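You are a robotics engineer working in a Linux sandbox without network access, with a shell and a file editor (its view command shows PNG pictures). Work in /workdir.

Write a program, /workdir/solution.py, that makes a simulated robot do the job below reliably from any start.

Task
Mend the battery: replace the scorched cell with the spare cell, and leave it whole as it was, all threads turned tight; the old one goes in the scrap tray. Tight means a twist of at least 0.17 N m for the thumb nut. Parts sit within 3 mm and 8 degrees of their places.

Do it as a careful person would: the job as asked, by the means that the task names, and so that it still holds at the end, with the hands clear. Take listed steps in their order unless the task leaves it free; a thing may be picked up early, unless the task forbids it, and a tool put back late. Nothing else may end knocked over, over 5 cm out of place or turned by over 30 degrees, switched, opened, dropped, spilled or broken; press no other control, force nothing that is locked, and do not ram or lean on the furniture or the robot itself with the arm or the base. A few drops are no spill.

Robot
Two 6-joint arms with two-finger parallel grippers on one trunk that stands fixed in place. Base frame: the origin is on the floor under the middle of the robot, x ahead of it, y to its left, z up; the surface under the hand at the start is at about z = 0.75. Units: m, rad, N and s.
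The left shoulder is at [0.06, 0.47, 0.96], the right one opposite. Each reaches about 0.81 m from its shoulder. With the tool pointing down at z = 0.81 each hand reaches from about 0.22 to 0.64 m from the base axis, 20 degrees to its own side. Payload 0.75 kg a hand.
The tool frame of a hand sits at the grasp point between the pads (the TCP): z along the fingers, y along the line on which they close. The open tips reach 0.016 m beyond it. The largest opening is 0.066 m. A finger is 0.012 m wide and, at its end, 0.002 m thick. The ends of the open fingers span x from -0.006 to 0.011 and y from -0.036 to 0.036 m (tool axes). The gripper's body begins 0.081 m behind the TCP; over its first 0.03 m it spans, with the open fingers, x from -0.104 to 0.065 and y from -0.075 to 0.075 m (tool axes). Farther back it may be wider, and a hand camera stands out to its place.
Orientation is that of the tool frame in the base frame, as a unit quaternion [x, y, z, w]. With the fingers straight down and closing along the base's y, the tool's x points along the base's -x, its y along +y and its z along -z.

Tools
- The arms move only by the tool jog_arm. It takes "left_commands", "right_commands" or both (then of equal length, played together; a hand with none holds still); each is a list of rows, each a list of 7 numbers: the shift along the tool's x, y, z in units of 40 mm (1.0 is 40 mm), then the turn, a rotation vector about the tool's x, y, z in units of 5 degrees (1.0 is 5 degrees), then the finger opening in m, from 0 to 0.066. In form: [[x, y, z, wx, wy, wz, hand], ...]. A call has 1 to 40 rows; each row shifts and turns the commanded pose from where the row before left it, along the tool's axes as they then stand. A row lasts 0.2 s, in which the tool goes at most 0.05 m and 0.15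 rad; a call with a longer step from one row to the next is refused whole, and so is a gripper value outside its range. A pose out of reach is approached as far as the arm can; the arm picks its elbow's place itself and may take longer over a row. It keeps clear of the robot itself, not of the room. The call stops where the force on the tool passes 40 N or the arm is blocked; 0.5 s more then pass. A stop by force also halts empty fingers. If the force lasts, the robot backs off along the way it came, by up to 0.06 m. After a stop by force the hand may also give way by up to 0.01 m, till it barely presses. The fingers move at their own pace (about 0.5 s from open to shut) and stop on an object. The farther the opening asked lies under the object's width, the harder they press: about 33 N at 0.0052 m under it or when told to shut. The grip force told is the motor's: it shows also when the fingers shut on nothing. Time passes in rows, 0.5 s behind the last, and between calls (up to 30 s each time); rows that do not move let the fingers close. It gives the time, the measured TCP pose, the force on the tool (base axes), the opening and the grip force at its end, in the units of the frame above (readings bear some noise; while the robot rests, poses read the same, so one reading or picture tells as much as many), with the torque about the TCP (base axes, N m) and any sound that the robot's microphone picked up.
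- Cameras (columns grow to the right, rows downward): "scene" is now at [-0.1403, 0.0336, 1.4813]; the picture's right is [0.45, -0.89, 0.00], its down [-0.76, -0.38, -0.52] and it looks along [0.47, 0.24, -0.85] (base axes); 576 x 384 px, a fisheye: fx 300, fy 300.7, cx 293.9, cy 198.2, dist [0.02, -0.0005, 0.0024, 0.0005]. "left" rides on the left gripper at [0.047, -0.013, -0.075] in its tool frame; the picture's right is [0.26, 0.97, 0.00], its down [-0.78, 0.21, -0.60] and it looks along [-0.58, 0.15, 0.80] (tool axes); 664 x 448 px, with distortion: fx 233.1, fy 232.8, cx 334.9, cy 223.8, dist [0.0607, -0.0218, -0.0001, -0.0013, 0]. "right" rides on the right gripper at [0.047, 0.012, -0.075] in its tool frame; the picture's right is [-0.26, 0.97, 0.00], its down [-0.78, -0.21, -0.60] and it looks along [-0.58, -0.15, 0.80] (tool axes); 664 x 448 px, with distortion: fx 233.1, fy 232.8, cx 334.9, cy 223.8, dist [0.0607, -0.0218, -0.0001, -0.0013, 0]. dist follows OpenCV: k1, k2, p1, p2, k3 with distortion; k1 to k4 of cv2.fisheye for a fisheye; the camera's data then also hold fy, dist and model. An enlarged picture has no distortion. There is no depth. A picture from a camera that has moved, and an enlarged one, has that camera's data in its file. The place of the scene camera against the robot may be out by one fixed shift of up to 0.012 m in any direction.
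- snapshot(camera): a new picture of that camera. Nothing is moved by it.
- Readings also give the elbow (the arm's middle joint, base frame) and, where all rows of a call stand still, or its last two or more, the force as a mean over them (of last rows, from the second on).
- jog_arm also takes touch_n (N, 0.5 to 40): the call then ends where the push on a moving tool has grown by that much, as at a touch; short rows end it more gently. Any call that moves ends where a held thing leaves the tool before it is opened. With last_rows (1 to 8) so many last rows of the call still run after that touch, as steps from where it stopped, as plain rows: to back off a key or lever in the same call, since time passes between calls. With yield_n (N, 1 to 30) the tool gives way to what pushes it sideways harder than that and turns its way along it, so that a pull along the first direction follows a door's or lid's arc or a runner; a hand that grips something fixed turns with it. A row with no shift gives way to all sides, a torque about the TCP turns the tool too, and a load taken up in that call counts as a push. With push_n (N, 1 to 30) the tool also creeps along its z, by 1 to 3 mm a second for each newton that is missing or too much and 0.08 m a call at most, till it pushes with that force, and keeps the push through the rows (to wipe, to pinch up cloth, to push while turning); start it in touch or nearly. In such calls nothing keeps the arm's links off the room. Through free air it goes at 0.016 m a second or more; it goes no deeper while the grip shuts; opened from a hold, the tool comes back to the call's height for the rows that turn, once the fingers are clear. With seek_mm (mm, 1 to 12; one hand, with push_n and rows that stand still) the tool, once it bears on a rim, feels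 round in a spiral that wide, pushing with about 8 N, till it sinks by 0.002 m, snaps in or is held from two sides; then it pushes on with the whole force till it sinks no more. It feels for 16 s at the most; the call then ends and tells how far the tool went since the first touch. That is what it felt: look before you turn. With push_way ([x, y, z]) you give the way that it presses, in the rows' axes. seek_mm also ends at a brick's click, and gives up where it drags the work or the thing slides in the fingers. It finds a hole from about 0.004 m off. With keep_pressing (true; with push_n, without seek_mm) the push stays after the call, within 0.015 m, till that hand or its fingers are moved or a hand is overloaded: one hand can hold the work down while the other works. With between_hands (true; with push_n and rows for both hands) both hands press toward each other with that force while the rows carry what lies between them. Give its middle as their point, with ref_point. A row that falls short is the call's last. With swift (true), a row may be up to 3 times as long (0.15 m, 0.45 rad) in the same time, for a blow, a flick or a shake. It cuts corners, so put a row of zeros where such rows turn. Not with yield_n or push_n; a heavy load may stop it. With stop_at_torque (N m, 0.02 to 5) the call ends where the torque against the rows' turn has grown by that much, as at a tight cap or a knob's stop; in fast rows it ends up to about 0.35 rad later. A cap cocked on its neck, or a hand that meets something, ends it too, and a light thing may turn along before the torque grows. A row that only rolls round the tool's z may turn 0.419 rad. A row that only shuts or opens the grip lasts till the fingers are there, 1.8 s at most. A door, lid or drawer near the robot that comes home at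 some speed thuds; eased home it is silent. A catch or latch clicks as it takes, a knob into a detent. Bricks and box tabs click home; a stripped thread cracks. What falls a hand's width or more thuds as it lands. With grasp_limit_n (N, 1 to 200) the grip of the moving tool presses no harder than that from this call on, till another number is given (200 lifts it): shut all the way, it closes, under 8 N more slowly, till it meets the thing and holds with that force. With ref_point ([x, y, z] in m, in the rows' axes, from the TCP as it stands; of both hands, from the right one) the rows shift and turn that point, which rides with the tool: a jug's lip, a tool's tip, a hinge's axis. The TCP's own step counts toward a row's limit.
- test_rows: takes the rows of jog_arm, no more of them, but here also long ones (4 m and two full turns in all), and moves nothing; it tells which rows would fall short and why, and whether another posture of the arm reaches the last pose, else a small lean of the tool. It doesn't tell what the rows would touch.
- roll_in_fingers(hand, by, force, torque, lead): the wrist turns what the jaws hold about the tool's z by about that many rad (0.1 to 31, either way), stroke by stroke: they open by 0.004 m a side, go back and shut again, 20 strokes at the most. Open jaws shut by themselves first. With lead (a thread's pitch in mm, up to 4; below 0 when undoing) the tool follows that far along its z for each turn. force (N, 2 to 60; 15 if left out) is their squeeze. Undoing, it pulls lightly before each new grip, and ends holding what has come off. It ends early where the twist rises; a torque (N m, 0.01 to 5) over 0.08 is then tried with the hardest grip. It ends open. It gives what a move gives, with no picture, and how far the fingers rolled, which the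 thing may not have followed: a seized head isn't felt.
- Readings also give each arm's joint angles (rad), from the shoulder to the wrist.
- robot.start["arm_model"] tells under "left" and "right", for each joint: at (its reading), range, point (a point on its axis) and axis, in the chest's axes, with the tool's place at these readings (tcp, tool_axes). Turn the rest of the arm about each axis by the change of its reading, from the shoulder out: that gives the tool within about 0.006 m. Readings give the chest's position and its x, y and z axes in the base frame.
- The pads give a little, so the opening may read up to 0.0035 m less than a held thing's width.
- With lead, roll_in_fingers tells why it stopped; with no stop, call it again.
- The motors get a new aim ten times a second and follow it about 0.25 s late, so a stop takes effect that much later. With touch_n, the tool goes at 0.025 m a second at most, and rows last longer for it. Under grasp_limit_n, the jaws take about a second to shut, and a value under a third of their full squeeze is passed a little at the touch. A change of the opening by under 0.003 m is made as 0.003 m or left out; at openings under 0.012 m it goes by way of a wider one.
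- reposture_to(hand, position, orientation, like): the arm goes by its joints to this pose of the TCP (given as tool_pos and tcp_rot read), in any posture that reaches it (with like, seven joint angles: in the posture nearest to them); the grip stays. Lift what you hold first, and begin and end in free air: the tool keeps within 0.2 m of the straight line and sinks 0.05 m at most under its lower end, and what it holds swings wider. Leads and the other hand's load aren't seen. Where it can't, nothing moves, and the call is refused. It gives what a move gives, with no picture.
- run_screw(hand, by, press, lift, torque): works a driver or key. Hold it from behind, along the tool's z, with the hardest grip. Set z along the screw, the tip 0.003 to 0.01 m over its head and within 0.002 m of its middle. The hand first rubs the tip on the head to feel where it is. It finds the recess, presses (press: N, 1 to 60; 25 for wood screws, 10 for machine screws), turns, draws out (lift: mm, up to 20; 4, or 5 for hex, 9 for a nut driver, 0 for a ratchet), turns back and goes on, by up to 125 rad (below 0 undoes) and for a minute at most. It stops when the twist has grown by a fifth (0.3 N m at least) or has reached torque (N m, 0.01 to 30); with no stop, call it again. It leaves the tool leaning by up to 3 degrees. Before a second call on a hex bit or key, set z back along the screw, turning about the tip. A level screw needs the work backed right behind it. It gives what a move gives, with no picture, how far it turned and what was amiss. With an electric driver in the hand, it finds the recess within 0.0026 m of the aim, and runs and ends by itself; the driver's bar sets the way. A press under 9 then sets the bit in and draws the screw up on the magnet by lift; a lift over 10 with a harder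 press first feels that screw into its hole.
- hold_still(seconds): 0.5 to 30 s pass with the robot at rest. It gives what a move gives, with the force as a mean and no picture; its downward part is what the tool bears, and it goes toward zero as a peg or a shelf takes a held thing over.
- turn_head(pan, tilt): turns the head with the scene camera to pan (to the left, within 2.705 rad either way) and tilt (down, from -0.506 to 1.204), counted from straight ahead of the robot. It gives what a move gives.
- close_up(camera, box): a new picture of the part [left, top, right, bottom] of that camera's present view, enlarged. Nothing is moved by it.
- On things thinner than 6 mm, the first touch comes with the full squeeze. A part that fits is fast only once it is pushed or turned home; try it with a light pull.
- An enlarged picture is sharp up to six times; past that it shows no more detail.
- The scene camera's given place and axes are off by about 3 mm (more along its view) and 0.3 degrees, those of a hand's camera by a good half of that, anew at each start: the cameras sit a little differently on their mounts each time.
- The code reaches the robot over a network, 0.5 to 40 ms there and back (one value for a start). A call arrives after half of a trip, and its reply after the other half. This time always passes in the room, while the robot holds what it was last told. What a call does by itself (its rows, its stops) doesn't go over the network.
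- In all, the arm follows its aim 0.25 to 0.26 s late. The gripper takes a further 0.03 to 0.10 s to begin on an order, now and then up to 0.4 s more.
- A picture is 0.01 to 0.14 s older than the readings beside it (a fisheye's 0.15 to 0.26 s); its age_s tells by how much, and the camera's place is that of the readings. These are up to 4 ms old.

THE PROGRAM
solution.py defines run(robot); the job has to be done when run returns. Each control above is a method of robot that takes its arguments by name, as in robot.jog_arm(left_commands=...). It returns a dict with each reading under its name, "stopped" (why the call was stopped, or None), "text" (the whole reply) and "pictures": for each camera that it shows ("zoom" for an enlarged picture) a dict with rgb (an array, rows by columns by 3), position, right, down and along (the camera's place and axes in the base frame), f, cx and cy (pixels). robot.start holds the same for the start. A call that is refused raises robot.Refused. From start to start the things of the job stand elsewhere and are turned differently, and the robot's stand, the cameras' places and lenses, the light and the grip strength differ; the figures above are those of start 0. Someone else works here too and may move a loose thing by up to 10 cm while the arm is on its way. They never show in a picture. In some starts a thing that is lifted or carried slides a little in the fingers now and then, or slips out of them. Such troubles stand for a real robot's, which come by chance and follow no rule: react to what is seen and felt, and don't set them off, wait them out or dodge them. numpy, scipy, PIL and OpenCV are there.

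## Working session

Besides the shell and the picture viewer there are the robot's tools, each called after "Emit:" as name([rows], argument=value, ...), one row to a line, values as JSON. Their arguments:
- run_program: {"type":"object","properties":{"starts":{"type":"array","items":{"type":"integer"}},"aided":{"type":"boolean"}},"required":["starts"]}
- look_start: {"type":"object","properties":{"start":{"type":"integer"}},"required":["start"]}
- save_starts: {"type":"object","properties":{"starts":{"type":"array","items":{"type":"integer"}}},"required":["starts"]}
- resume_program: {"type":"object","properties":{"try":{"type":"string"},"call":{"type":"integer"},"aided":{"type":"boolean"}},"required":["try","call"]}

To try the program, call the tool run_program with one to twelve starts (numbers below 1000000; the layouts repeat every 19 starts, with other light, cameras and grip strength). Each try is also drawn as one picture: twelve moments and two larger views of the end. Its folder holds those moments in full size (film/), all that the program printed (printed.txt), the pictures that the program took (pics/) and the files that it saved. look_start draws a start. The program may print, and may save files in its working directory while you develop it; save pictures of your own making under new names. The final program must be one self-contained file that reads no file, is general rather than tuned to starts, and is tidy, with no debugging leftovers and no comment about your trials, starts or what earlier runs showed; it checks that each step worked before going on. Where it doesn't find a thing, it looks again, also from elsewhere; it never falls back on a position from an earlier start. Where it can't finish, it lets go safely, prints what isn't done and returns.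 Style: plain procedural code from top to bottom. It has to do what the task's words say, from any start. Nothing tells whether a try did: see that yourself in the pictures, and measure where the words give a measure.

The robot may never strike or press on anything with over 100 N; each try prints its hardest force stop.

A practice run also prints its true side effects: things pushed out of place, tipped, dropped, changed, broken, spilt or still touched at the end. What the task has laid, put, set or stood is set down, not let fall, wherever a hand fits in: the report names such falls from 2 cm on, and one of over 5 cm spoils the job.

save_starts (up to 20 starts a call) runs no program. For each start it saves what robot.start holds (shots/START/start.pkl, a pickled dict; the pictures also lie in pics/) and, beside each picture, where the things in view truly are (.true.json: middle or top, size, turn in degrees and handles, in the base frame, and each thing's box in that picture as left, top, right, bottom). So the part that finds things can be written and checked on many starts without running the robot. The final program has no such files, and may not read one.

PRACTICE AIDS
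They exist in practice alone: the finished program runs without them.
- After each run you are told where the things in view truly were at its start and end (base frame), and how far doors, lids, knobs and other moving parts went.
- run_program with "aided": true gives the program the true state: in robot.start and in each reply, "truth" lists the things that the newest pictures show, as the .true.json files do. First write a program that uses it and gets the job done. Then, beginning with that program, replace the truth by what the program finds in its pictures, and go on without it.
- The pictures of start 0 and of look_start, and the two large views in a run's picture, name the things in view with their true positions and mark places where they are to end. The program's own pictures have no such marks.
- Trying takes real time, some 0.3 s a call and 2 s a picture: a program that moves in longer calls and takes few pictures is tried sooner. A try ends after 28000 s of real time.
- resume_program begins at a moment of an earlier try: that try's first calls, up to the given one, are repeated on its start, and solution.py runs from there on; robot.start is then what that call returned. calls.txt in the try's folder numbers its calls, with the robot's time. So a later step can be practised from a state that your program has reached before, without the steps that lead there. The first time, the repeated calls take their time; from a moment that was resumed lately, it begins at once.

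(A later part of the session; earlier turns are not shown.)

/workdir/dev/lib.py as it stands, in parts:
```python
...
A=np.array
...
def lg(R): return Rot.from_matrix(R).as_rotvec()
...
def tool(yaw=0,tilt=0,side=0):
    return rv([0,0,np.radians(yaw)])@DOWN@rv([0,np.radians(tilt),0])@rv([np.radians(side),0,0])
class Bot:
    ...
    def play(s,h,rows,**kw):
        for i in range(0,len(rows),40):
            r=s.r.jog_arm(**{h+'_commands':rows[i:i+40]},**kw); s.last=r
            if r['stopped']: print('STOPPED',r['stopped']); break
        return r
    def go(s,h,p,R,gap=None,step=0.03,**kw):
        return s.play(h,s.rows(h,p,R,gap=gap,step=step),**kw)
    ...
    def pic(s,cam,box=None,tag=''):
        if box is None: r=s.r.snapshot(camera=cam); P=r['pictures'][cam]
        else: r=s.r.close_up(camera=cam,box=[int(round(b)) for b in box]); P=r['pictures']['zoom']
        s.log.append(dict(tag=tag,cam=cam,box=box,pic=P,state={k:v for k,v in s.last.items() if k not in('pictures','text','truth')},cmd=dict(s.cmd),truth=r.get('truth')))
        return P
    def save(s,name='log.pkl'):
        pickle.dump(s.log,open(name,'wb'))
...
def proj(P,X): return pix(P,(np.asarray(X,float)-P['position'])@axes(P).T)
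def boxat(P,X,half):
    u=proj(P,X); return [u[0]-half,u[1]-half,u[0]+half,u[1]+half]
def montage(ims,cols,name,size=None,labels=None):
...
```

View /workdir/pics/z.png

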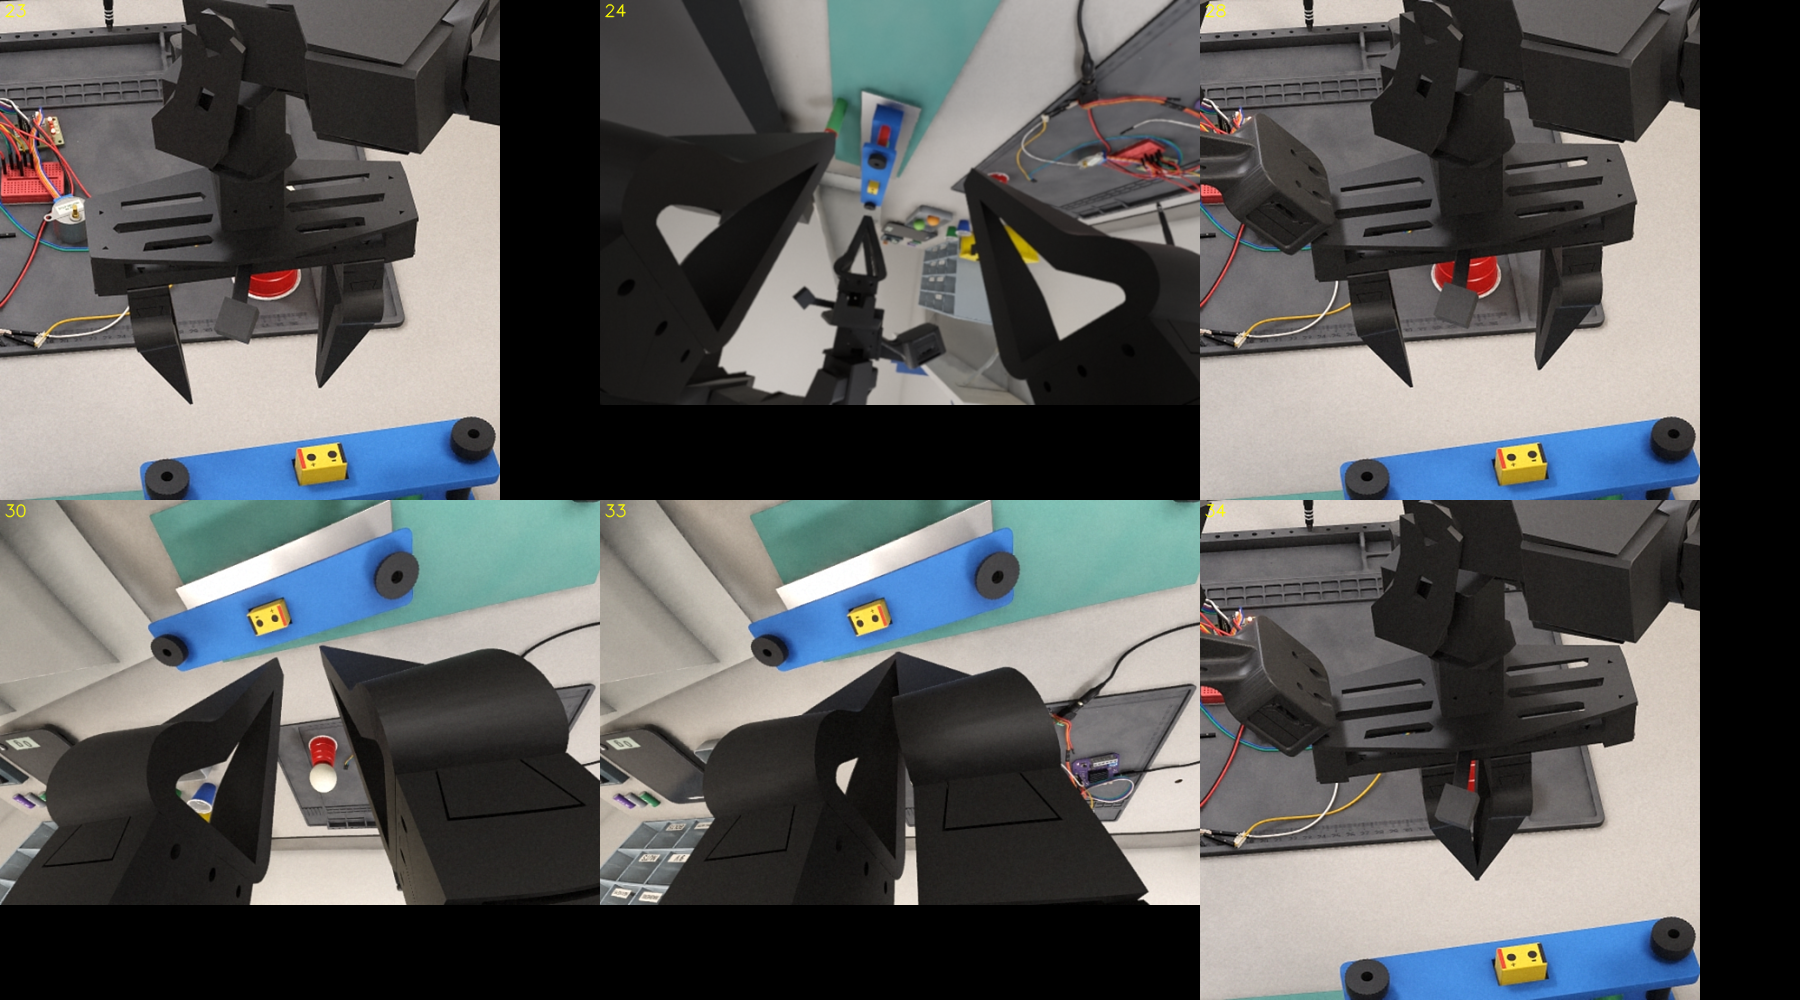

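```bash
cd /workdir; cat >> dev/lib.py <<'EOF'
def Rz(a): c,s=np.cos(a),np.sin(a); return A([[c,-s,0],[s,c,0],[0,0,1.]])
def Ry(a): c,s=np.cos(a),np.sin(a); return A([[c,0,s],[0,1.,0],[-s,0,c]])
SH={'left':A([0.06,0.47,0.96]),'right':A([0.06,-0.47,0.96])}
L1,L2,L3=0.30594,0.3,0.1997
def fk(h,q):
    R1=Rz(q[0])@Ry(q[1]); R2=R1@Ry(q[2]); R=R2@Rz(q[3])@Ry(q[4])@Rz(q[5])
    e=SH[h]+L1*R1[:,2]
    return e+L2*R2[:,2]+L3*R[:,2],R,e
def ik(h,p,R):
    w=A(p)-L3*R[:,2]-SH[h]; d=np.linalg.norm(w)
    a3=np.arccos(np.clip((d*d-L1*L1-L2*L2)/(2*L1*L2),-1,1))
    a2=np.arctan2(np.hypot(w[0],w[1]),w[2])-np.arctan2(L2*np.sin(a3),L1+L2*np.cos(a3))
    az=np.arctan2(w[1],w[0]); M=(Rz(az)@Ry(a2+a3)).T@R
    return A([az,a2,a3,np.arctan2(M[1,2],M[0,2]),np.arccos(M[2,2]),np.arctan2(M[2,1],-M[2,0])])
def qread(h,r):
    j=r[h+'_joint angles']; s=1 if h=='right' else -1
    return A([s*j[0],j[1]+0.1974,j[3]-0.1974,s*j[4],j[5],s*j[6]])
def qfine(h,r):
    q0=qread(h,r); p=A(r[h+'_tool_pos']); R=Rot.from_quat(r[h+'_tcp_rot']).as_matrix(); e=A(r[h+'_elbow'])
    def res(q):
        a,b,c=fk(h,q)
        return np.r_[(a-p)/1e-4,(c-e)/1e-4,lg(b@R.T)/7e-4,(q-q0)/6e-4]
    q=q0.copy()
    for _ in range(2):
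        f=res(q); J=A([(res(q+1e-6*v)-f)/1e-6 for v in np.eye(6)]).T
        q=q-np.linalg.lstsq(J,f,rcond=None)[0]
    return q
EOF
python3 -c "
import sys; sys.path.insert(0,'dev')
from lib import *
np.set_printoptions(precision=4,suppress=True)
for s in [0,5,17]:
    d=pickle.load(open(f'shots/{s}/start.pkl','rb'))
    for h in SH:
        m=d['arm_model'][h]; P=A(m['point'])
        print(P[1],np.linalg.norm(P[3]-P[1]),np.linalg.norm(P[5]-P[3]),np.linalg.norm(m['tcp']-P[5]))
        q=qfine(h,d); print(q,qread(h,d)-q,fk(h,q)[0]-d[h+'_tool_pos'], ik(h,*fk(h,q)[:2])-q)
"
cat > solution.py <<'EOF'
import sys; sys.path.insert(0,'/workdir/dev')
from lib import *
np.set_printoptions(precision=1,suppress=True,linewidth=200)
def run(robot):
    b=Bot(robot); rec=[]
    b.go('left',[0.3,0.3,1.02],tool(0,0))
    h='right'
    def goq(q,still=2,tag=''):
        p,R,_=fk(h,q)
        rows=b.rows(h,p,R); rows+=[[0]*6+[rows[-1][6]]]*still
        b.play(h,rows); qq=qfine(h,b.last)
        rec.append((tag,q.copy(),qq,{k:v for k,v in b.last.items() if k not in('pictures','text','truth')}))
        print(tag,(q-q0)*1e3,(qq-q0)*1e3,b.last[h+'_contact_force'])
    for P in ([0.40,-0.06,0.93],):
        q0=ik(h,A(P),tool(0,0)); goq(q0); b.pic(h,tag='q0')
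        for j,st in enumerate([0.002,0.005,0.004,0.004,0.004,0.005]):
            for k in [1,2,3,4,5,6,7,8,7,6,5,4,3,2,1,0,-1,-2,-3,-4,-3,-2,-1,0]:
                q=q0.copy(); q[j]-=k*st; goq(q,1,f'j{j}')
                if k in(8,-4): b.pic(h,tag=f'j{j} {k}')
    pickle.dump(rec,open('rec.pkl','wb'))
    b.save()
EOF
```

```text
[0.06 0.47 0.  ] 0.3058310971762028 0.2999867497073829 0.19972055477591685
[-1.0488  0.4329  1.0472 -0.0006  1.6763 -1.0469] [-0.0002  0.0015 -0.0016  0.0006 -0.0003 -0.0001] [ 0.0001 -0.      0.0001] [ 0.  0.  0.  0. -0.  0.]
[ 0.06 -0.47  0.  ] 0.30585991891714087 0.3000096331786698 0.19981361314985527
[1.0438 0.3916 1.0285 0.0013 1.7339 1.044 ] [ 0.0002  0.0008 -0.0009  0.0007 -0.0009 -0.    ] [0.0001 0.0002 0.    ] [0. 0. 0. 0. 0. 0.]
[0.06 0.47 0.  ] 0.3058766581483458 0.2999484455702346 0.19971812636813915
[-0.7618  0.5421  1.1567  0.001   1.4569 -0.7614] [ 0.0008  0.0013 -0.0001 -0.001   0.0001  0.0004] [ 0.     -0.0001  0.    ] [ 0.  0. -0. -0. -0.  0.]
[ 0.06 -0.47  0.  ] 0.30582625786547496 0.30002208252060386 0.19972083016050177
[0.9305 0.608  0.9513 0.0001 1.5976 0.9296] [-0.0005  0.0014 -0.0007 -0.0001 -0.0006 -0.0006] [-0.      0.0001  0.    ] [-0.  0. -0. -0.  0. -0.]
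[0.06 0.47 0.  ] 0.30588334377667575 0.3000286986273147 0.19981714140683726
[-0.9163  0.5465  1.0388 -0.0018  1.5697 -0.9147] [ 0.0003 -0.0001 -0.0002 -0.0002 -0.0007 -0.0003] [ 0.0002 -0.0002 -0.0001] [ 0. -0.  0. -0. -0.  0.]
[ 0.06 -0.47  0.  ] 0.3058431951180212 0.3000628934073655 0.19974336034021256
[-0.7938  0.2547  1.5268 -0.001   1.3988 -0.7958] [-0.0002  0.0007 -0.0002 -0.001  -0.0008 -0.0002] [ 0.0002 -0.0003 -0.0001] [ 0. -0.  0.  0.  0.  0.]
```

Emit:
run_program(starts=[1,3])

```text
start 1: the program ran to its end; ended at 139 s after 159 calls; force stops 0; side effects: none; picture: runs/005_start1/film.png
truly, at the start (base frame, m): spare cell middle [0.27, -0.058, 0.788], turned -102.0 degrees; contact board middle [0.35, -0.06, 0.842], turned -90.0 degrees; pack cover middle [0.35, -0.06, 0.837], turned -90.0 degrees; thumb nut middle [0.35, 0.028, 0.848], turned -90.0 degrees; thumb nut middle [0.35, -0.148, 0.848], turned -90.0 degrees; scrap top [0.348, 0.28, 0.754], turned -78.0 degrees; scrap tray middle [0.348, 0.28, 0.764], turned -78.0 degrees; repair board middle [0.33, -0.03, 0.76], turned -90.0 degrees; battery pack holder middle [0.35, -0.06, 0.801], turned -90.0 degrees; barrel power plug middle [0.52, 0.097, 0.761], turned -124.0 degrees; barrel power jack middle [0.546, 0.079, 0.76], turned -124.0 degrees; taped wire joint middle [0.541, 0.046, 0.755], turned -104.0 degrees; motor power cord middle [0.513, 0.292, 0.758]; red spare wire middle [0.58, 0.084, 0.759]; orange extension wire middle [0.584, 0.083, 0.76]; brown extension wire middle [0.585, 0.081, 0.76]
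truly, at the end (base frame, m): spare cell middle [0.27, -0.058, 0.788], turned -102.0 degrees; contact board middle [0.35, -0.06, 0.842], turned -90.0 degrees; pack cover middle [0.35, -0.06, 0.837], turned -90.0 degrees; thumb nut middle [0.35, 0.028, 0.848], turned -90.0 degrees; thumb nut middle [0.35, -0.148, 0.848], turned -90.0 degrees; scrap top [0.348, 0.28, 0.754], turned -78.0 degrees; battery pack holder middle [0.35, -0.06, 0.801], turned -90.0 degrees; repair board middle [0.33, -0.03, 0.76], turned -90.0 degrees; table tennis ball middle [0.587, -0.13, 0.816], turned -90.0 degrees; small plastic cup middle [0.587, -0.13, 0.774], turned -90.0 degrees; taped wire joint middle [0.541, 0.046, 0.755], turned -104.0 degrees; yellow link wire middle [0.581, -0.044, 0.755]; white return wire middle [0.588, -0.022, 0.754]; barrel power plug middle [0.52, 0.097, 0.761], turned -124.0 degrees; barrel power jack middle [0.546, 0.079, 0.76], turned -124.0 degrees; scrap tray middle [0.348, 0.28, 0.764], turned -78.0 degrees
 [ -2.1  10.6 -11.5   7.3  12.2  -3.7] [-1.4, -0.6, -0.9]
j4 [ 0.  0.  0.  0. 16.  0.] [ -2.3  10.7 -12.2   7.5  23.6  -3.8] [-5.3, -6.5, -1.8]
j4 [ 0.  0.  0.  0. 12.  0.] [ -2.3  10.8 -13.    7.5  23.9  -3.8] [-6.0, -6.2, -1.8]
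j4 [0. 0. 0. 0. 8. 0.] [ -2.1  10.6 -12.5   7.6  20.8  -3.7] [-0.5, -0.8, 0.9]
j4 [0. 0. 0. 0. 4. 0.] [ -1.9  11.3 -11.4   5.    9.5  -3.6] [6.7, 5.6, 2.6]
j4 [0. 0. 0. 0. 0. 0.] [-1.9 10.6 -9.6  5.   8.  -3.5] [-0.1, 0.8, -1.1]
j5 [ 0.  0.  0.  0.  0. -5.] [-1.8 10.7 -9.7  5.   7.9 -3.5] [0.1, 0.5, 0.1]
j5 [  0.   0.   0.   0.   0. -10.] [-1.5 10.6 -9.5  5.4  6.3 -7.7] [2.8, 3.1, 1.7]
j5 [  0.   0.   0.   0.   0. -15.] [ -1.5  10.7  -9.5   4.7   6.6 -10.8] [-1.6, -2.3, 0.6]
j5 [  0.   0.   0.   0.   0. -20.] [ -1.2  10.8  -9.9   3.1   7.3 -14. ] [-3.9, -4.7, -1.7]
j5 [  0.   0.   0.   0.   0. -25.] [ -1.2  11.  -10.9   3.    7.8 -26.1] [-3.6, -4.8, -1.1]
j5 [  0.   0.   0.   0.   0. -30.] [ -1.2  10.9 -11.    3.    7.9 -26.1] [-2.3, -4.8, -2.7]
j5 [  0.   0.   0.   0.   0. -35.] [ -1.   11.3  -3.6   3.2   2.  -32. ] [7.2, 8.8, 2.9]
j5 [  0.   0.   0.   0.   0. -40.] [ -1.   10.9  -3.3   3.7   1.6 -35.4] [-2.1, -2.4, -1.4]
j5 [  0.   0.   0.   0.   0. -35.] [ -1.2  10.9  -3.5   4.7   1.6 -35.5] [-2.2, -2.2, -1.6]
j5 [  0.   0.   0.   0.   0. -30.] [ -1.1  10.3  -6.1   3.    6.3 -35.4] [-7.1, -9.3, -3.2]
j5 [  0.   0.   0.   0.   0. -25.] [ -1.   10.8  -7.3   3.1   4.8 -32. ] [3.7, 4.4, 1.5]
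j5 [  0.   0.   0.   0.   0. -20.] [ -1.4  10.8  -7.2   3.5   5.3 -32.2] [2.3, 2.7, -0.1]
j5 [  0.   0.   0.   0.   0. -15.] [ -1.8  10.7 -10.1   3.7   5.5 -22.9] [4.7, 4.5, 2.5]
j5 [  0.   0.   0.   0.   0. -10.] [ -1.8  10.7 -10.    3.    6.  -16.3] [-2.8, -4.9, -1.2]
j5 [ 0.  0.  0.  0.  0. -5.] [ -1.6  10.9 -11.1   1.7   6.2  -8.7] [-3.6, -5.2, -1.6]
j5 [0. 0. 0. 0. 0. 0.] [ -1.5  10.9 -11.1   1.5   6.2  -7.5] [-1.8, -2.1, -1.3]
j5 [0. 0. 0. 0. 0. 5.] [ -1.8  10.9 -11.2   1.4   6.1  -0.2] [-3.1, -4.8, -2.6]
j5 [ 0.  0.  0.  0.  0. 10.] [ -1.8  11.1 -11.6   1.4   6.4  -0.2] [-1.1, -1.1, -1.2]
j5 [ 0.  0.  0.  0.  0. 15.] [-1.5 10.9 -6.1  2.  -0.6  4.4] [5.2, 7.1, 3.4]
j5 [ 0.  0.  0.  0.  0. 20.] [-0.9 10.9 -5.8  2.8  3.6 14.1] [6.2, 8.0, 2.3]
j5 [ 0.  0.  0.  0.  0. 15.] [-0.8 10.7 -5.3  2.9  3.4 14.1] [-1.5, -0.8, -1.3]
j5 [ 0.  0.  0.  0.  0. 10.] [-1.8 10.9  1.4  5.4 -1.   5.9] [5.2, 7.8, 2.2]
j5 [0. 0. 0. 0. 0. 5.] [-1.8 10.6  1.8  5.4 -1.   5.9] [0.3, 2.0, -0.1]
j5 [0. 0. 0. 0. 0. 0.] [-1.9 10.5  1.6  5.5  1.5 -2.4] [-4.7, -5.4, -2.6]

start 3: the program ran to its end; ended at 139 s after 159 calls; force stops 0; side effects: none; picture: runs/005_start3/film.png
truly, at the start (base frame, m): lithium cell middle [0.4, -0.003, 0.798], turned -90.0 degrees; lithium cell middle [0.4, -0.041, 0.798], turned -90.0 degrees; spare cell middle [0.329, -0.061, 0.788], turned -70.0 degrees; lithium cell middle [0.4, -0.117, 0.798], turned -90.0 degrees; contact board middle [0.4, -0.06, 0.842], turned -90.0 degrees; pack cover middle [0.4, -0.06, 0.837], turned -90.0 degrees; thumb nut middle [0.4, 0.028, 0.848], turned -90.0 degrees; thumb nut middle [0.4, -0.148, 0.848], turned -90.0 degrees; scorched cell middle [0.4, -0.079, 0.798], turned -90.0 degrees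; scrap top [0.384, 0.299, 0.754], turned -81.0 degrees; repair board middle [0.38, -0.03, 0.76], turned -90.0 degrees; scrap tray middle [0.384, 0.299, 0.764], turned -81.0 degrees; battery pack holder middle [0.4, -0.06, 0.801], turned -90.0 degrees; barrel power plug middle [0.57, 0.097, 0.761], turned -124.0 degrees; barrel power jack middle [0.596, 0.079, 0.76], turned -124.0 degrees; taped wire joint middle [0.591, 0.046, 0.755], turned -104.0 degrees
truly, at the end (base frame, m): lithium cell middle [0.4, -0.003, 0.798], turned -90.0 degrees; lithium cell middle [0.4, -0.041, 0.798], turned -90.0 degrees; spare cell middle [0.329, -0.061, 0.788], turned -70.0 degrees; lithium cell middle [0.4, -0.117, 0.798], turned -90.0 degrees; contact board middle [0.4, -0.06, 0.842], turned -90.0 degrees; pack cover middle [0.4, -0.06, 0.837], turned -90.0 degrees; thumb nut middle [0.4, 0.028, 0.848], turned -90.0 degrees; thumb nut middle [0.4, -0.148, 0.848], turned -90.0 degrees; scorched cell middle [0.4, -0.079, 0.798], turned -90.0 degrees; scrap top [0.384, 0.299, 0.754], turned -81.0 degrees; battery pack holder middle [0.4, -0.06, 0.801], turned -90.0 degrees; repair board middle [0.38, -0.03, 0.76], turned -90.0 degrees; table tennis ball middle [0.637, -0.13, 0.816], turned -90.0 degrees; scrap tray middle [0.384, 0.299, 0.764], turned -81.0 degrees; taped wire joint middle [0.591, 0.046, 0.755], turned -104.0 degrees; barrel power plug middle [0.57, 0.097, 0.761], turned -124.0 degrees
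0.  0. 12.  0.] [ 0.3 12.7 -7.6  2.  10.   1.8] [-0.6, -0.4, -0.7]
j4 [ 0.  0.  0.  0. 16.  0.] [  0.3  12.8 -11.    0.   22.3   1.9] [-4.7, -7.4, -2.9]
j4 [ 0.  0.  0.  0. 12.  0.] [  0.3  12.9 -12.6   0.   22.8   1.8] [-6.7, -8.0, -3.7]
j4 [0. 0. 0. 0. 8. 0.] [ -0.   12.8 -12.5  -0.4  17.9   1.7] [0.9, 1.0, 0.7]
j4 [0. 0. 0. 0. 4. 0.] [ -0.1  12.8 -12.6   0.1  17.4   1.7] [0.4, -0.2, 0.8]
j4 [0. 0. 0. 0. 0. 0.] [  0.3  12.6 -12.6  -0.2  13.5   1.9] [-1.9, -0.6, 0.3]
j5 [ 0.  0.  0.  0.  0. -5.] [  0.1  13.  -10.9  -0.3   5.4  -3.4] [4.9, 5.3, 1.6]
j5 [  0.   0.   0.   0.   0. -10.] [  0.3  12.9 -11.1  -0.5   5.5  -9.6] [-0.1, -1.5, -0.3]
j5 [  0.   0.   0.   0.   0. -15.] [  0.2  12.9 -11.1  -0.4   5.5 -10.8] [-1.0, -0.1, -1.3]
j5 [  0.   0.   0.   0.   0. -20.] [  0.2  12.9 -11.1  -0.5   5.5 -16.2] [0.3, 1.3, 0.4]
j5 [  0.   0.   0.   0.   0. -25.] [  0.3  12.9 -11.   -0.4   5.6 -22.7] [-2.3, -1.3, -1.4]
j5 [  0.   0.   0.   0.   0. -30.] [  0.3  12.8 -11.1  -0.4   5.7 -28.1] [0.2, -1.8, -1.0]
j5 [  0.   0.   0.   0.   0. -35.] [  0.3  12.7 -11.2  -0.4   5.8 -34.7] [-1.0, -1.4, -0.3]
j5 [  0.   0.   0.   0.   0. -40.] [  0.3  12.7 -11.2  -0.4   5.8 -34.7] [-0.1, -0.7, -1.3]
j5 [  0.   0.   0.   0.   0. -35.] [  0.3  12.6 -11.3  -0.4   5.9 -34.7] [-0.2, -0.8, -1.0]
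j5 [  0.   0.   0.   0.   0. -30.] [  0.3  11.8 -10.3  -0.4   5.4 -34.7] [1.6, 1.2, 0.9]
j5 [  0.   0.   0.   0.   0. -25.] [  0.3  11.8 -10.3  -0.4   5.4 -28.1] [0.3, 1.4, 1.3]
j5 [  0.   0.   0.   0.   0. -20.] [  0.3  11.9 -10.2  -0.3   5.3 -22.7] [0.7, 1.6, 0.0]
j5 [  0.   0.   0.   0.   0. -15.] [  0.3  11.9 -10.2  -0.3   5.3 -22.7] [1.2, 0.6, 0.6]
j5 [  0.   0.   0.   0.   0. -10.] [  0.3  11.9 -10.2  -0.4   5.3 -16.1] [1.0, 1.6, 1.3]
j5 [ 0.  0.  0.  0.  0. -5.] [  0.3  11.9 -10.   -0.3   5.3  -8.7] [1.0, 1.4, 0.6]
j5 [0. 0. 0. 0. 0. 0.] [  0.4  11.9 -10.   -0.3   5.3  -4.1] [0.4, 1.1, 0.5]
j5 [0. 0. 0. 0. 0. 5.] [  0.4  11.9 -10.   -0.3   5.3   1.9] [3.1, 3.3, 1.3]
j5 [ 0.  0.  0.  0.  0. 10.] [ 0.1 11.7 -9.   0.2  5.1  3.2] [1.3, 2.3, 0.6]
j5 [ 0.  0.  0.  0.  0. 15.] [ 0.2 11.7 -9.   0.1  5.1  8.4] [0.9, 2.1, -0.1]
j5 [ 0.  0.  0.  0.  0. 20.] [ 0.2 11.8 -8.9  0.2  5.  15.8] [1.6, 1.1, 0.8]
j5 [ 0.  0.  0.  0.  0. 15.] [ 0.2 11.7 -8.8  0.3  5.1 15.8] [0.7, 1.0, 0.6]
j5 [ 0.  0.  0.  0.  0. 10.] [-0.2 11.7 -8.8  1.4  5.1  6.2] [1.4, 1.8, 0.9]
j5 [0. 0. 0. 0. 0. 5.] [-0.3 11.7 -8.8  1.3  5.1  6.1] [0.9, 2.3, -0.5]
j5 [0. 0. 0. 0. 0. 0.] [-0.4 11.7 -8.8  1.3  5.1 -0.5] [0.5, 0.8, -0.2]
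```

```bash
cd /workdir; ls -la --time-style=full-iso runs/005_start*/rec.pkl runs/005_start*/solution.py; python3 -c "import matplotlib" ; cat >> dev/lib.py <<'EOF'
def plot(series,size=(600,260),title=''):
    im=np.full((size[1],size[0],3),255,np.uint8)
    cols=[(0,0,0),(220,0,0),(0,0,220),(0,150,0),(200,120,0),(160,0,160),(0,160,160)]
    series=[(np.arange(len(s)),A(s,float)) if np.ndim(s[0])==0 else (A(s[0],float),A(s[1],float)) for s in series]
    xs=np.concatenate([s[0] for s in series]); ys=np.concatenate([s[1] for s in series])
    x0,x1,y0,y1=xs.min(),xs.max()+1e-9,ys.min(),ys.max()+1e-9
    f=lambda x,y:np.stack([45+(x-x0)/(x1-x0)*(size[0]-55),size[1]-20-(y-y0)/(y1-y0)*(size[1]-40)],-1).astype(np.int32)
    for y in np.linspace(y0,y1,5):
        p=f(A(x0),A(y)); cv2.line(im,(45,int(p[1])),(size[0],int(p[1])),(220,220,220)); cv2.putText(im,'%.3g'%y,(0,int(p[1])+4),0,0.4,(0,0,0))
    for x in np.linspace(x0,x1,5):
        p=f(A(x),A(y0)); cv2.putText(im,'%.3g'%x,(int(p[0])-15,size[1]-4),0,0.4,(0,0,0))
    for s,c in zip(series,cols*5): cv2.polylines(im,[f(*s)],False,c,1,cv2.LINE_AA)
    cv2.putText(im,title,(50,14),0,0.5,(0,0,0))
    return im
EOF
python3 -c "
import sys; sys.path.insert(0,'dev')
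from lib import *
R=[pickle.load(open(f'runs/005_start{s}/rec.pkl','rb')) for s in (1,3)]
q0=R[0][0][1]
ims=[plot([[1e3*(r[1][j]-q0[j]) for r in R[0]]]+[[1e3*(r[2][j]-q0[j]) for r in rr] for rr in R],size=(800,260),title=f'j{j}') for j in range(6)]
montage(ims,2,'pics/z.png')
"
```

```text
-rw-r--r-- 1 agent agent 181777 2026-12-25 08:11:30.970796142 +0000 runs/005_start1/rec.pkl
-rw-r--r-- 1 agent agent    971 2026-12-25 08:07:41.091126055 +0000 runs/005_start1/solution.py
-rw-r--r-- 1 agent agent 181777 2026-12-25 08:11:21.104657191 +0000 runs/005_start3/rec.pkl
-rw-r--r-- 1 agent agent    971 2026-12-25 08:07:39.709871006 +0000 runs/005_start3/solution.pyTraceback (most recent call last):
  File "<string>", line 1, in <module>
    import matplotlib
ModuleNotFoundError: No module named 'matplotlib'
```

View /workdir/pics/z.png

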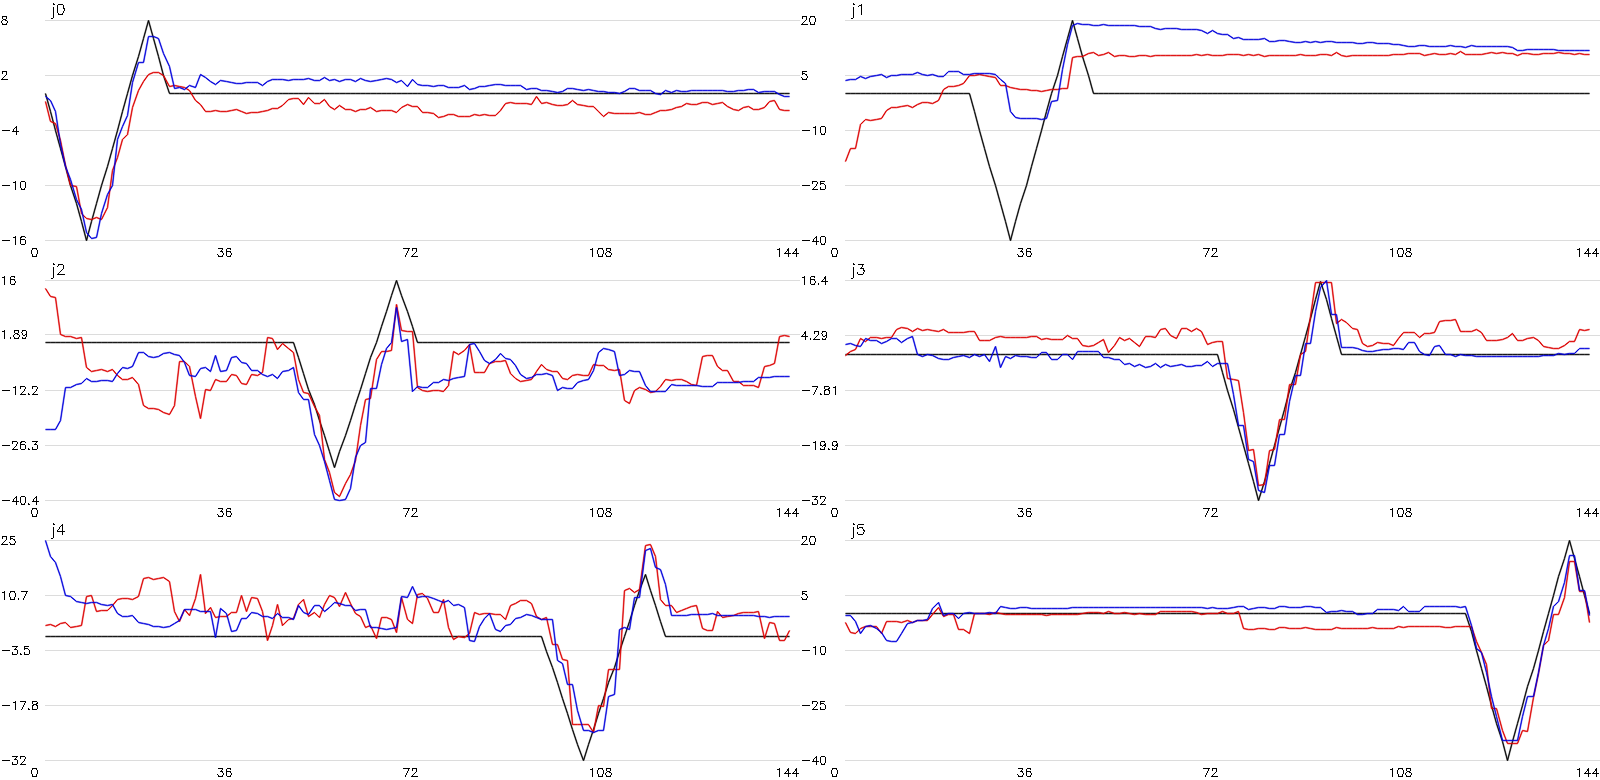

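```bash
cd /workdir; python3 -c "
import sys; sys.path.insert(0,'dev')
from lib import *
R=[pickle.load(open(f'runs/005_start{s}/rec.pkl','rb')) for s in (1,3)]
q0=R[0][0][1]; p0,R0,_=fk('right',q0); M=Rz(q0[0]).T
def c(q): p,R,_=fk('right',q); return np.r_[M@(p-p0)*1e3,M@lg(R@R0.T)*1e3]
ims=[plot([[c(r[1])[j] for r in R[0]]]+[[c(r[2])[j] for r in rr] for rr in R],size=(800,260),title=['rad','tan','z','rx','ry','rz'][j]) for j in range(6)]
montage(ims,2,'pics/z.png')
"
```

```text
(no output)
```

View /workdir/pics/z.png

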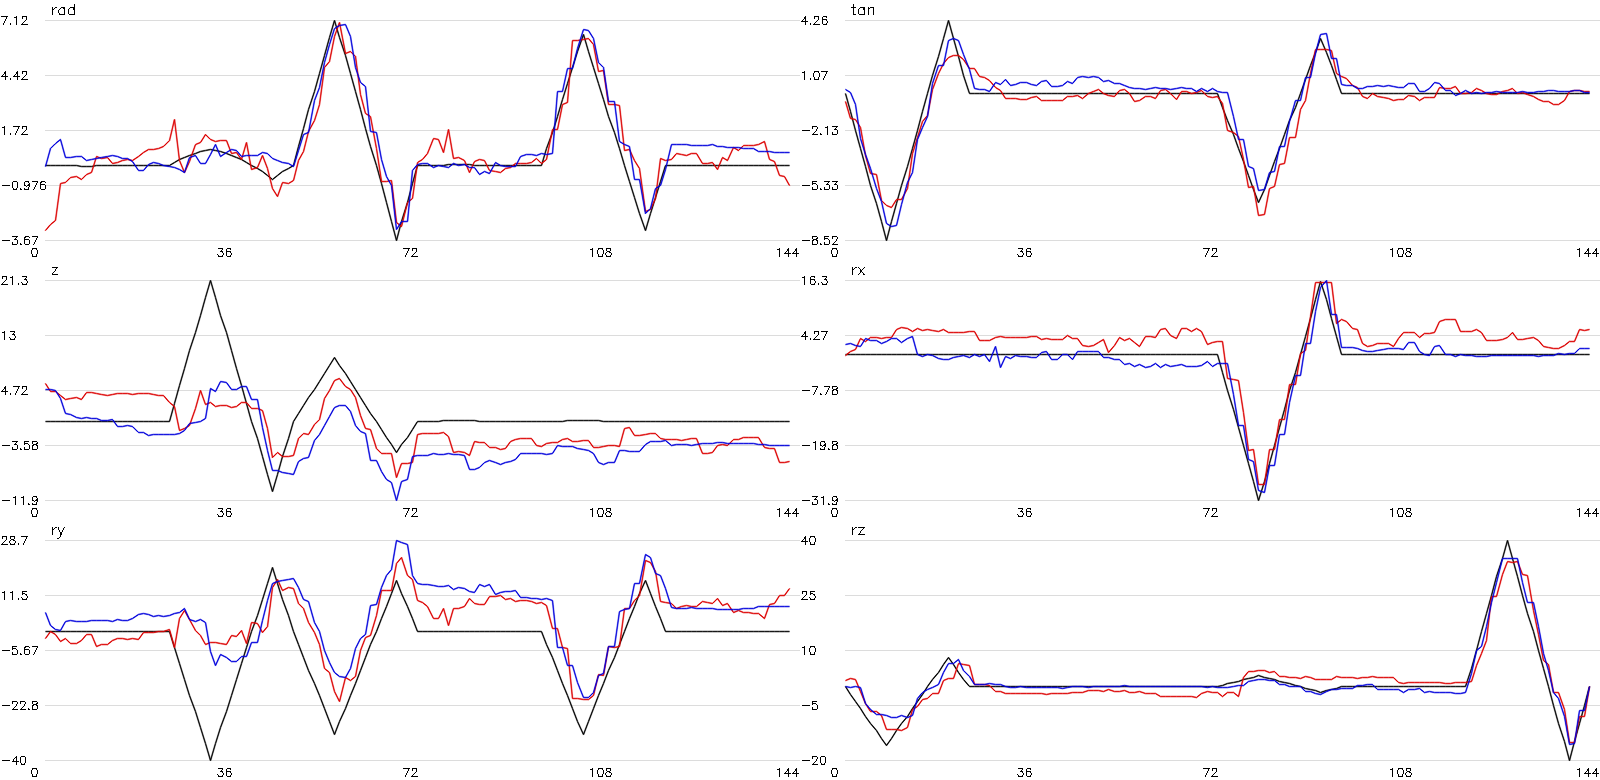

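```bash
cd /workdir; cat > solution.py <<'EOF'
import sys; sys.path.insert(0,'/workdir/dev')
from lib import *
def run(robot):
    b=Bot(robot)
    b.last=robot.turn_head(pan=-0.1,tilt=1.0)
    b.go('left',[0.3,0.35,1.02],tool(0,0))
    C=A([0.35,-0.06,0])
    b.go('right',[0.3,-0.2,1.05],tool(0,0))
    S=b.pic('scene',tag='scene')
    for X in ([0.35,-0.06,0.8],[0.33,0.1,0.76],[0.348,0.28,0.76]):
        b.pic('scene',boxat(S,X,48),tag='sz')
    for p,R,zs in [([0.37,-0.06,0.98],tool(0,0),[[0,0,0.85]]),
                ([0.29,-0.10,0.90],tool(0,-35),[[0,0,0.85],[0,-0.088,0.82],[0,0.088,0.82],[-0.02,0,0.78]]),
                ([0.275,-0.13,0.86],tool(0,-65),[[0,0,0.84],[0,-0.088,0.82],[0,-0.03,0.80]]),
                ([0.30,-0.13,0.95],tool(0,-30),[]),
                ([0.36,-0.05,0.91],tool(0,0),[[0,0,0.85],[0,-0.088,0.85],[0,0.088,0.85]]),
                ([0.35,-0.16,0.93],tool(70,-25),[[0,-0.088,0.82],[0,0,0.85]]),
                ([0.35,-0.02,0.93],tool(-70,0),[[0,0.088,0.82],[0,0,0.85]]),
                ]:
        b.go('right',p,R); b.go('right',p,R)
        P=b.pic('right',tag='wide')
        for z in zs:
            u=proj(P,C+z); u=np.clip(u,[90,61],[664-90,448-61])
            b.pic('right',[u[0]-90,u[1]-61,u[0]+90,u[1]+61],tag='z')
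    b.save()
EOF
```

```text
(no output)
```

Emit:
run_program(starts=[1])

```text
start 1: the program ran to its end; ended at 25 s after 43 calls; force stops 0; side effects: none; picture: runs/006_start1/film.png
truly, at the start (base frame, m): spare cell middle [0.27, -0.058, 0.788], turned -102.0 degrees; contact board middle [0.35, -0.06, 0.842], turned -90.0 degrees; pack cover middle [0.35, -0.06, 0.837], turned -90.0 degrees; thumb nut middle [0.35, 0.028, 0.848], turned -90.0 degrees; thumb nut middle [0.35, -0.148, 0.848], turned -90.0 degrees; scrap top [0.348, 0.28, 0.754], turned -78.0 degrees; scrap tray middle [0.348, 0.28, 0.764], turned -78.0 degrees; repair board middle [0.33, -0.03, 0.76], turned -90.0 degrees; battery pack holder middle [0.35, -0.06, 0.801], turned -90.0 degrees; barrel power plug middle [0.52, 0.097, 0.761], turned -124.0 degrees; barrel power jack middle [0.546, 0.079, 0.76], turned -124.0 degrees; taped wire joint middle [0.541, 0.046, 0.755], turned -104.0 degrees; motor power cord middle [0.513, 0.292, 0.758]; red spare wire middle [0.58, 0.084, 0.759]; orange extension wire middle [0.584, 0.083, 0.76]; brown extension wire middle [0.585, 0.081, 0.76]
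truly, at the end (base frame, m): spare cell middle [0.27, -0.058, 0.788], turned -102.0 degrees; contact board middle [0.35, -0.06, 0.842], turned -90.0 degrees; pack cover middle [0.35, -0.06, 0.837], turned -90.0 degrees; thumb nut middle [0.35, 0.028, 0.848], turned -90.0 degrees; thumb nut middle [0.35, -0.148, 0.848], turned -90.0 degrees; scrap top [0.348, 0.28, 0.754], turned -78.0 degrees; battery pack holder middle [0.35, -0.06, 0.801], turned -90.0 degrees; repair board middle [0.33, -0.03, 0.76], turned -90.0 degrees; barrel power plug middle [0.52, 0.097, 0.761], turned -124.0 degrees; taped wire joint middle [0.541, 0.046, 0.755], turned -104.0 degrees; scrap tray middle [0.348, 0.28, 0.764], turned -78.0 degrees; spare wire connector middle [0.543, 0.061, 0.753], turned -149.0 degrees; barrel power jack middle [0.546, 0.079, 0.76], turned -124.0 degrees; table tennis ball middle [0.587, -0.13, 0.816], turned -90.0 degrees; yellow link wire middle [0.581, -0.044, 0.755]; white return wire middle [0.588, -0.022, 0.754]
```

```bash
cd /workdir; python3 -c "
import sys; sys.path.insert(0,'dev')
from lib import *
L=pickle.load(open('runs/006_start1/log.pkl','rb'))
print([(i,l['tag']) for i,l in enumerate(L)])
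idx=[6,7,8,11,12,13,17,21,24]
montage([L[i]['pic']['rgb'] for i in idx],3,'pics/z.png',labels=idx)
"
```

```text
[(0, 'scene'), (1, 'sz'), (2, 'sz'), (3, 'sz'), (4, 'wide'), (5, 'z'), (6, 'wide'), (7, 'z'), (8, 'z'), (9, 'z'), (10, 'z'), (11, 'wide'), (12, 'z'), (13, 'z'), (14, 'z'), (15, 'wide'), (16, 'wide'), (17, 'z'), (18, 'z'), (19, 'z'), (20, 'wide'), (21, 'z'), (22, 'z'), (23, 'wide'), (24, 'z'), (25, 'z')]
```

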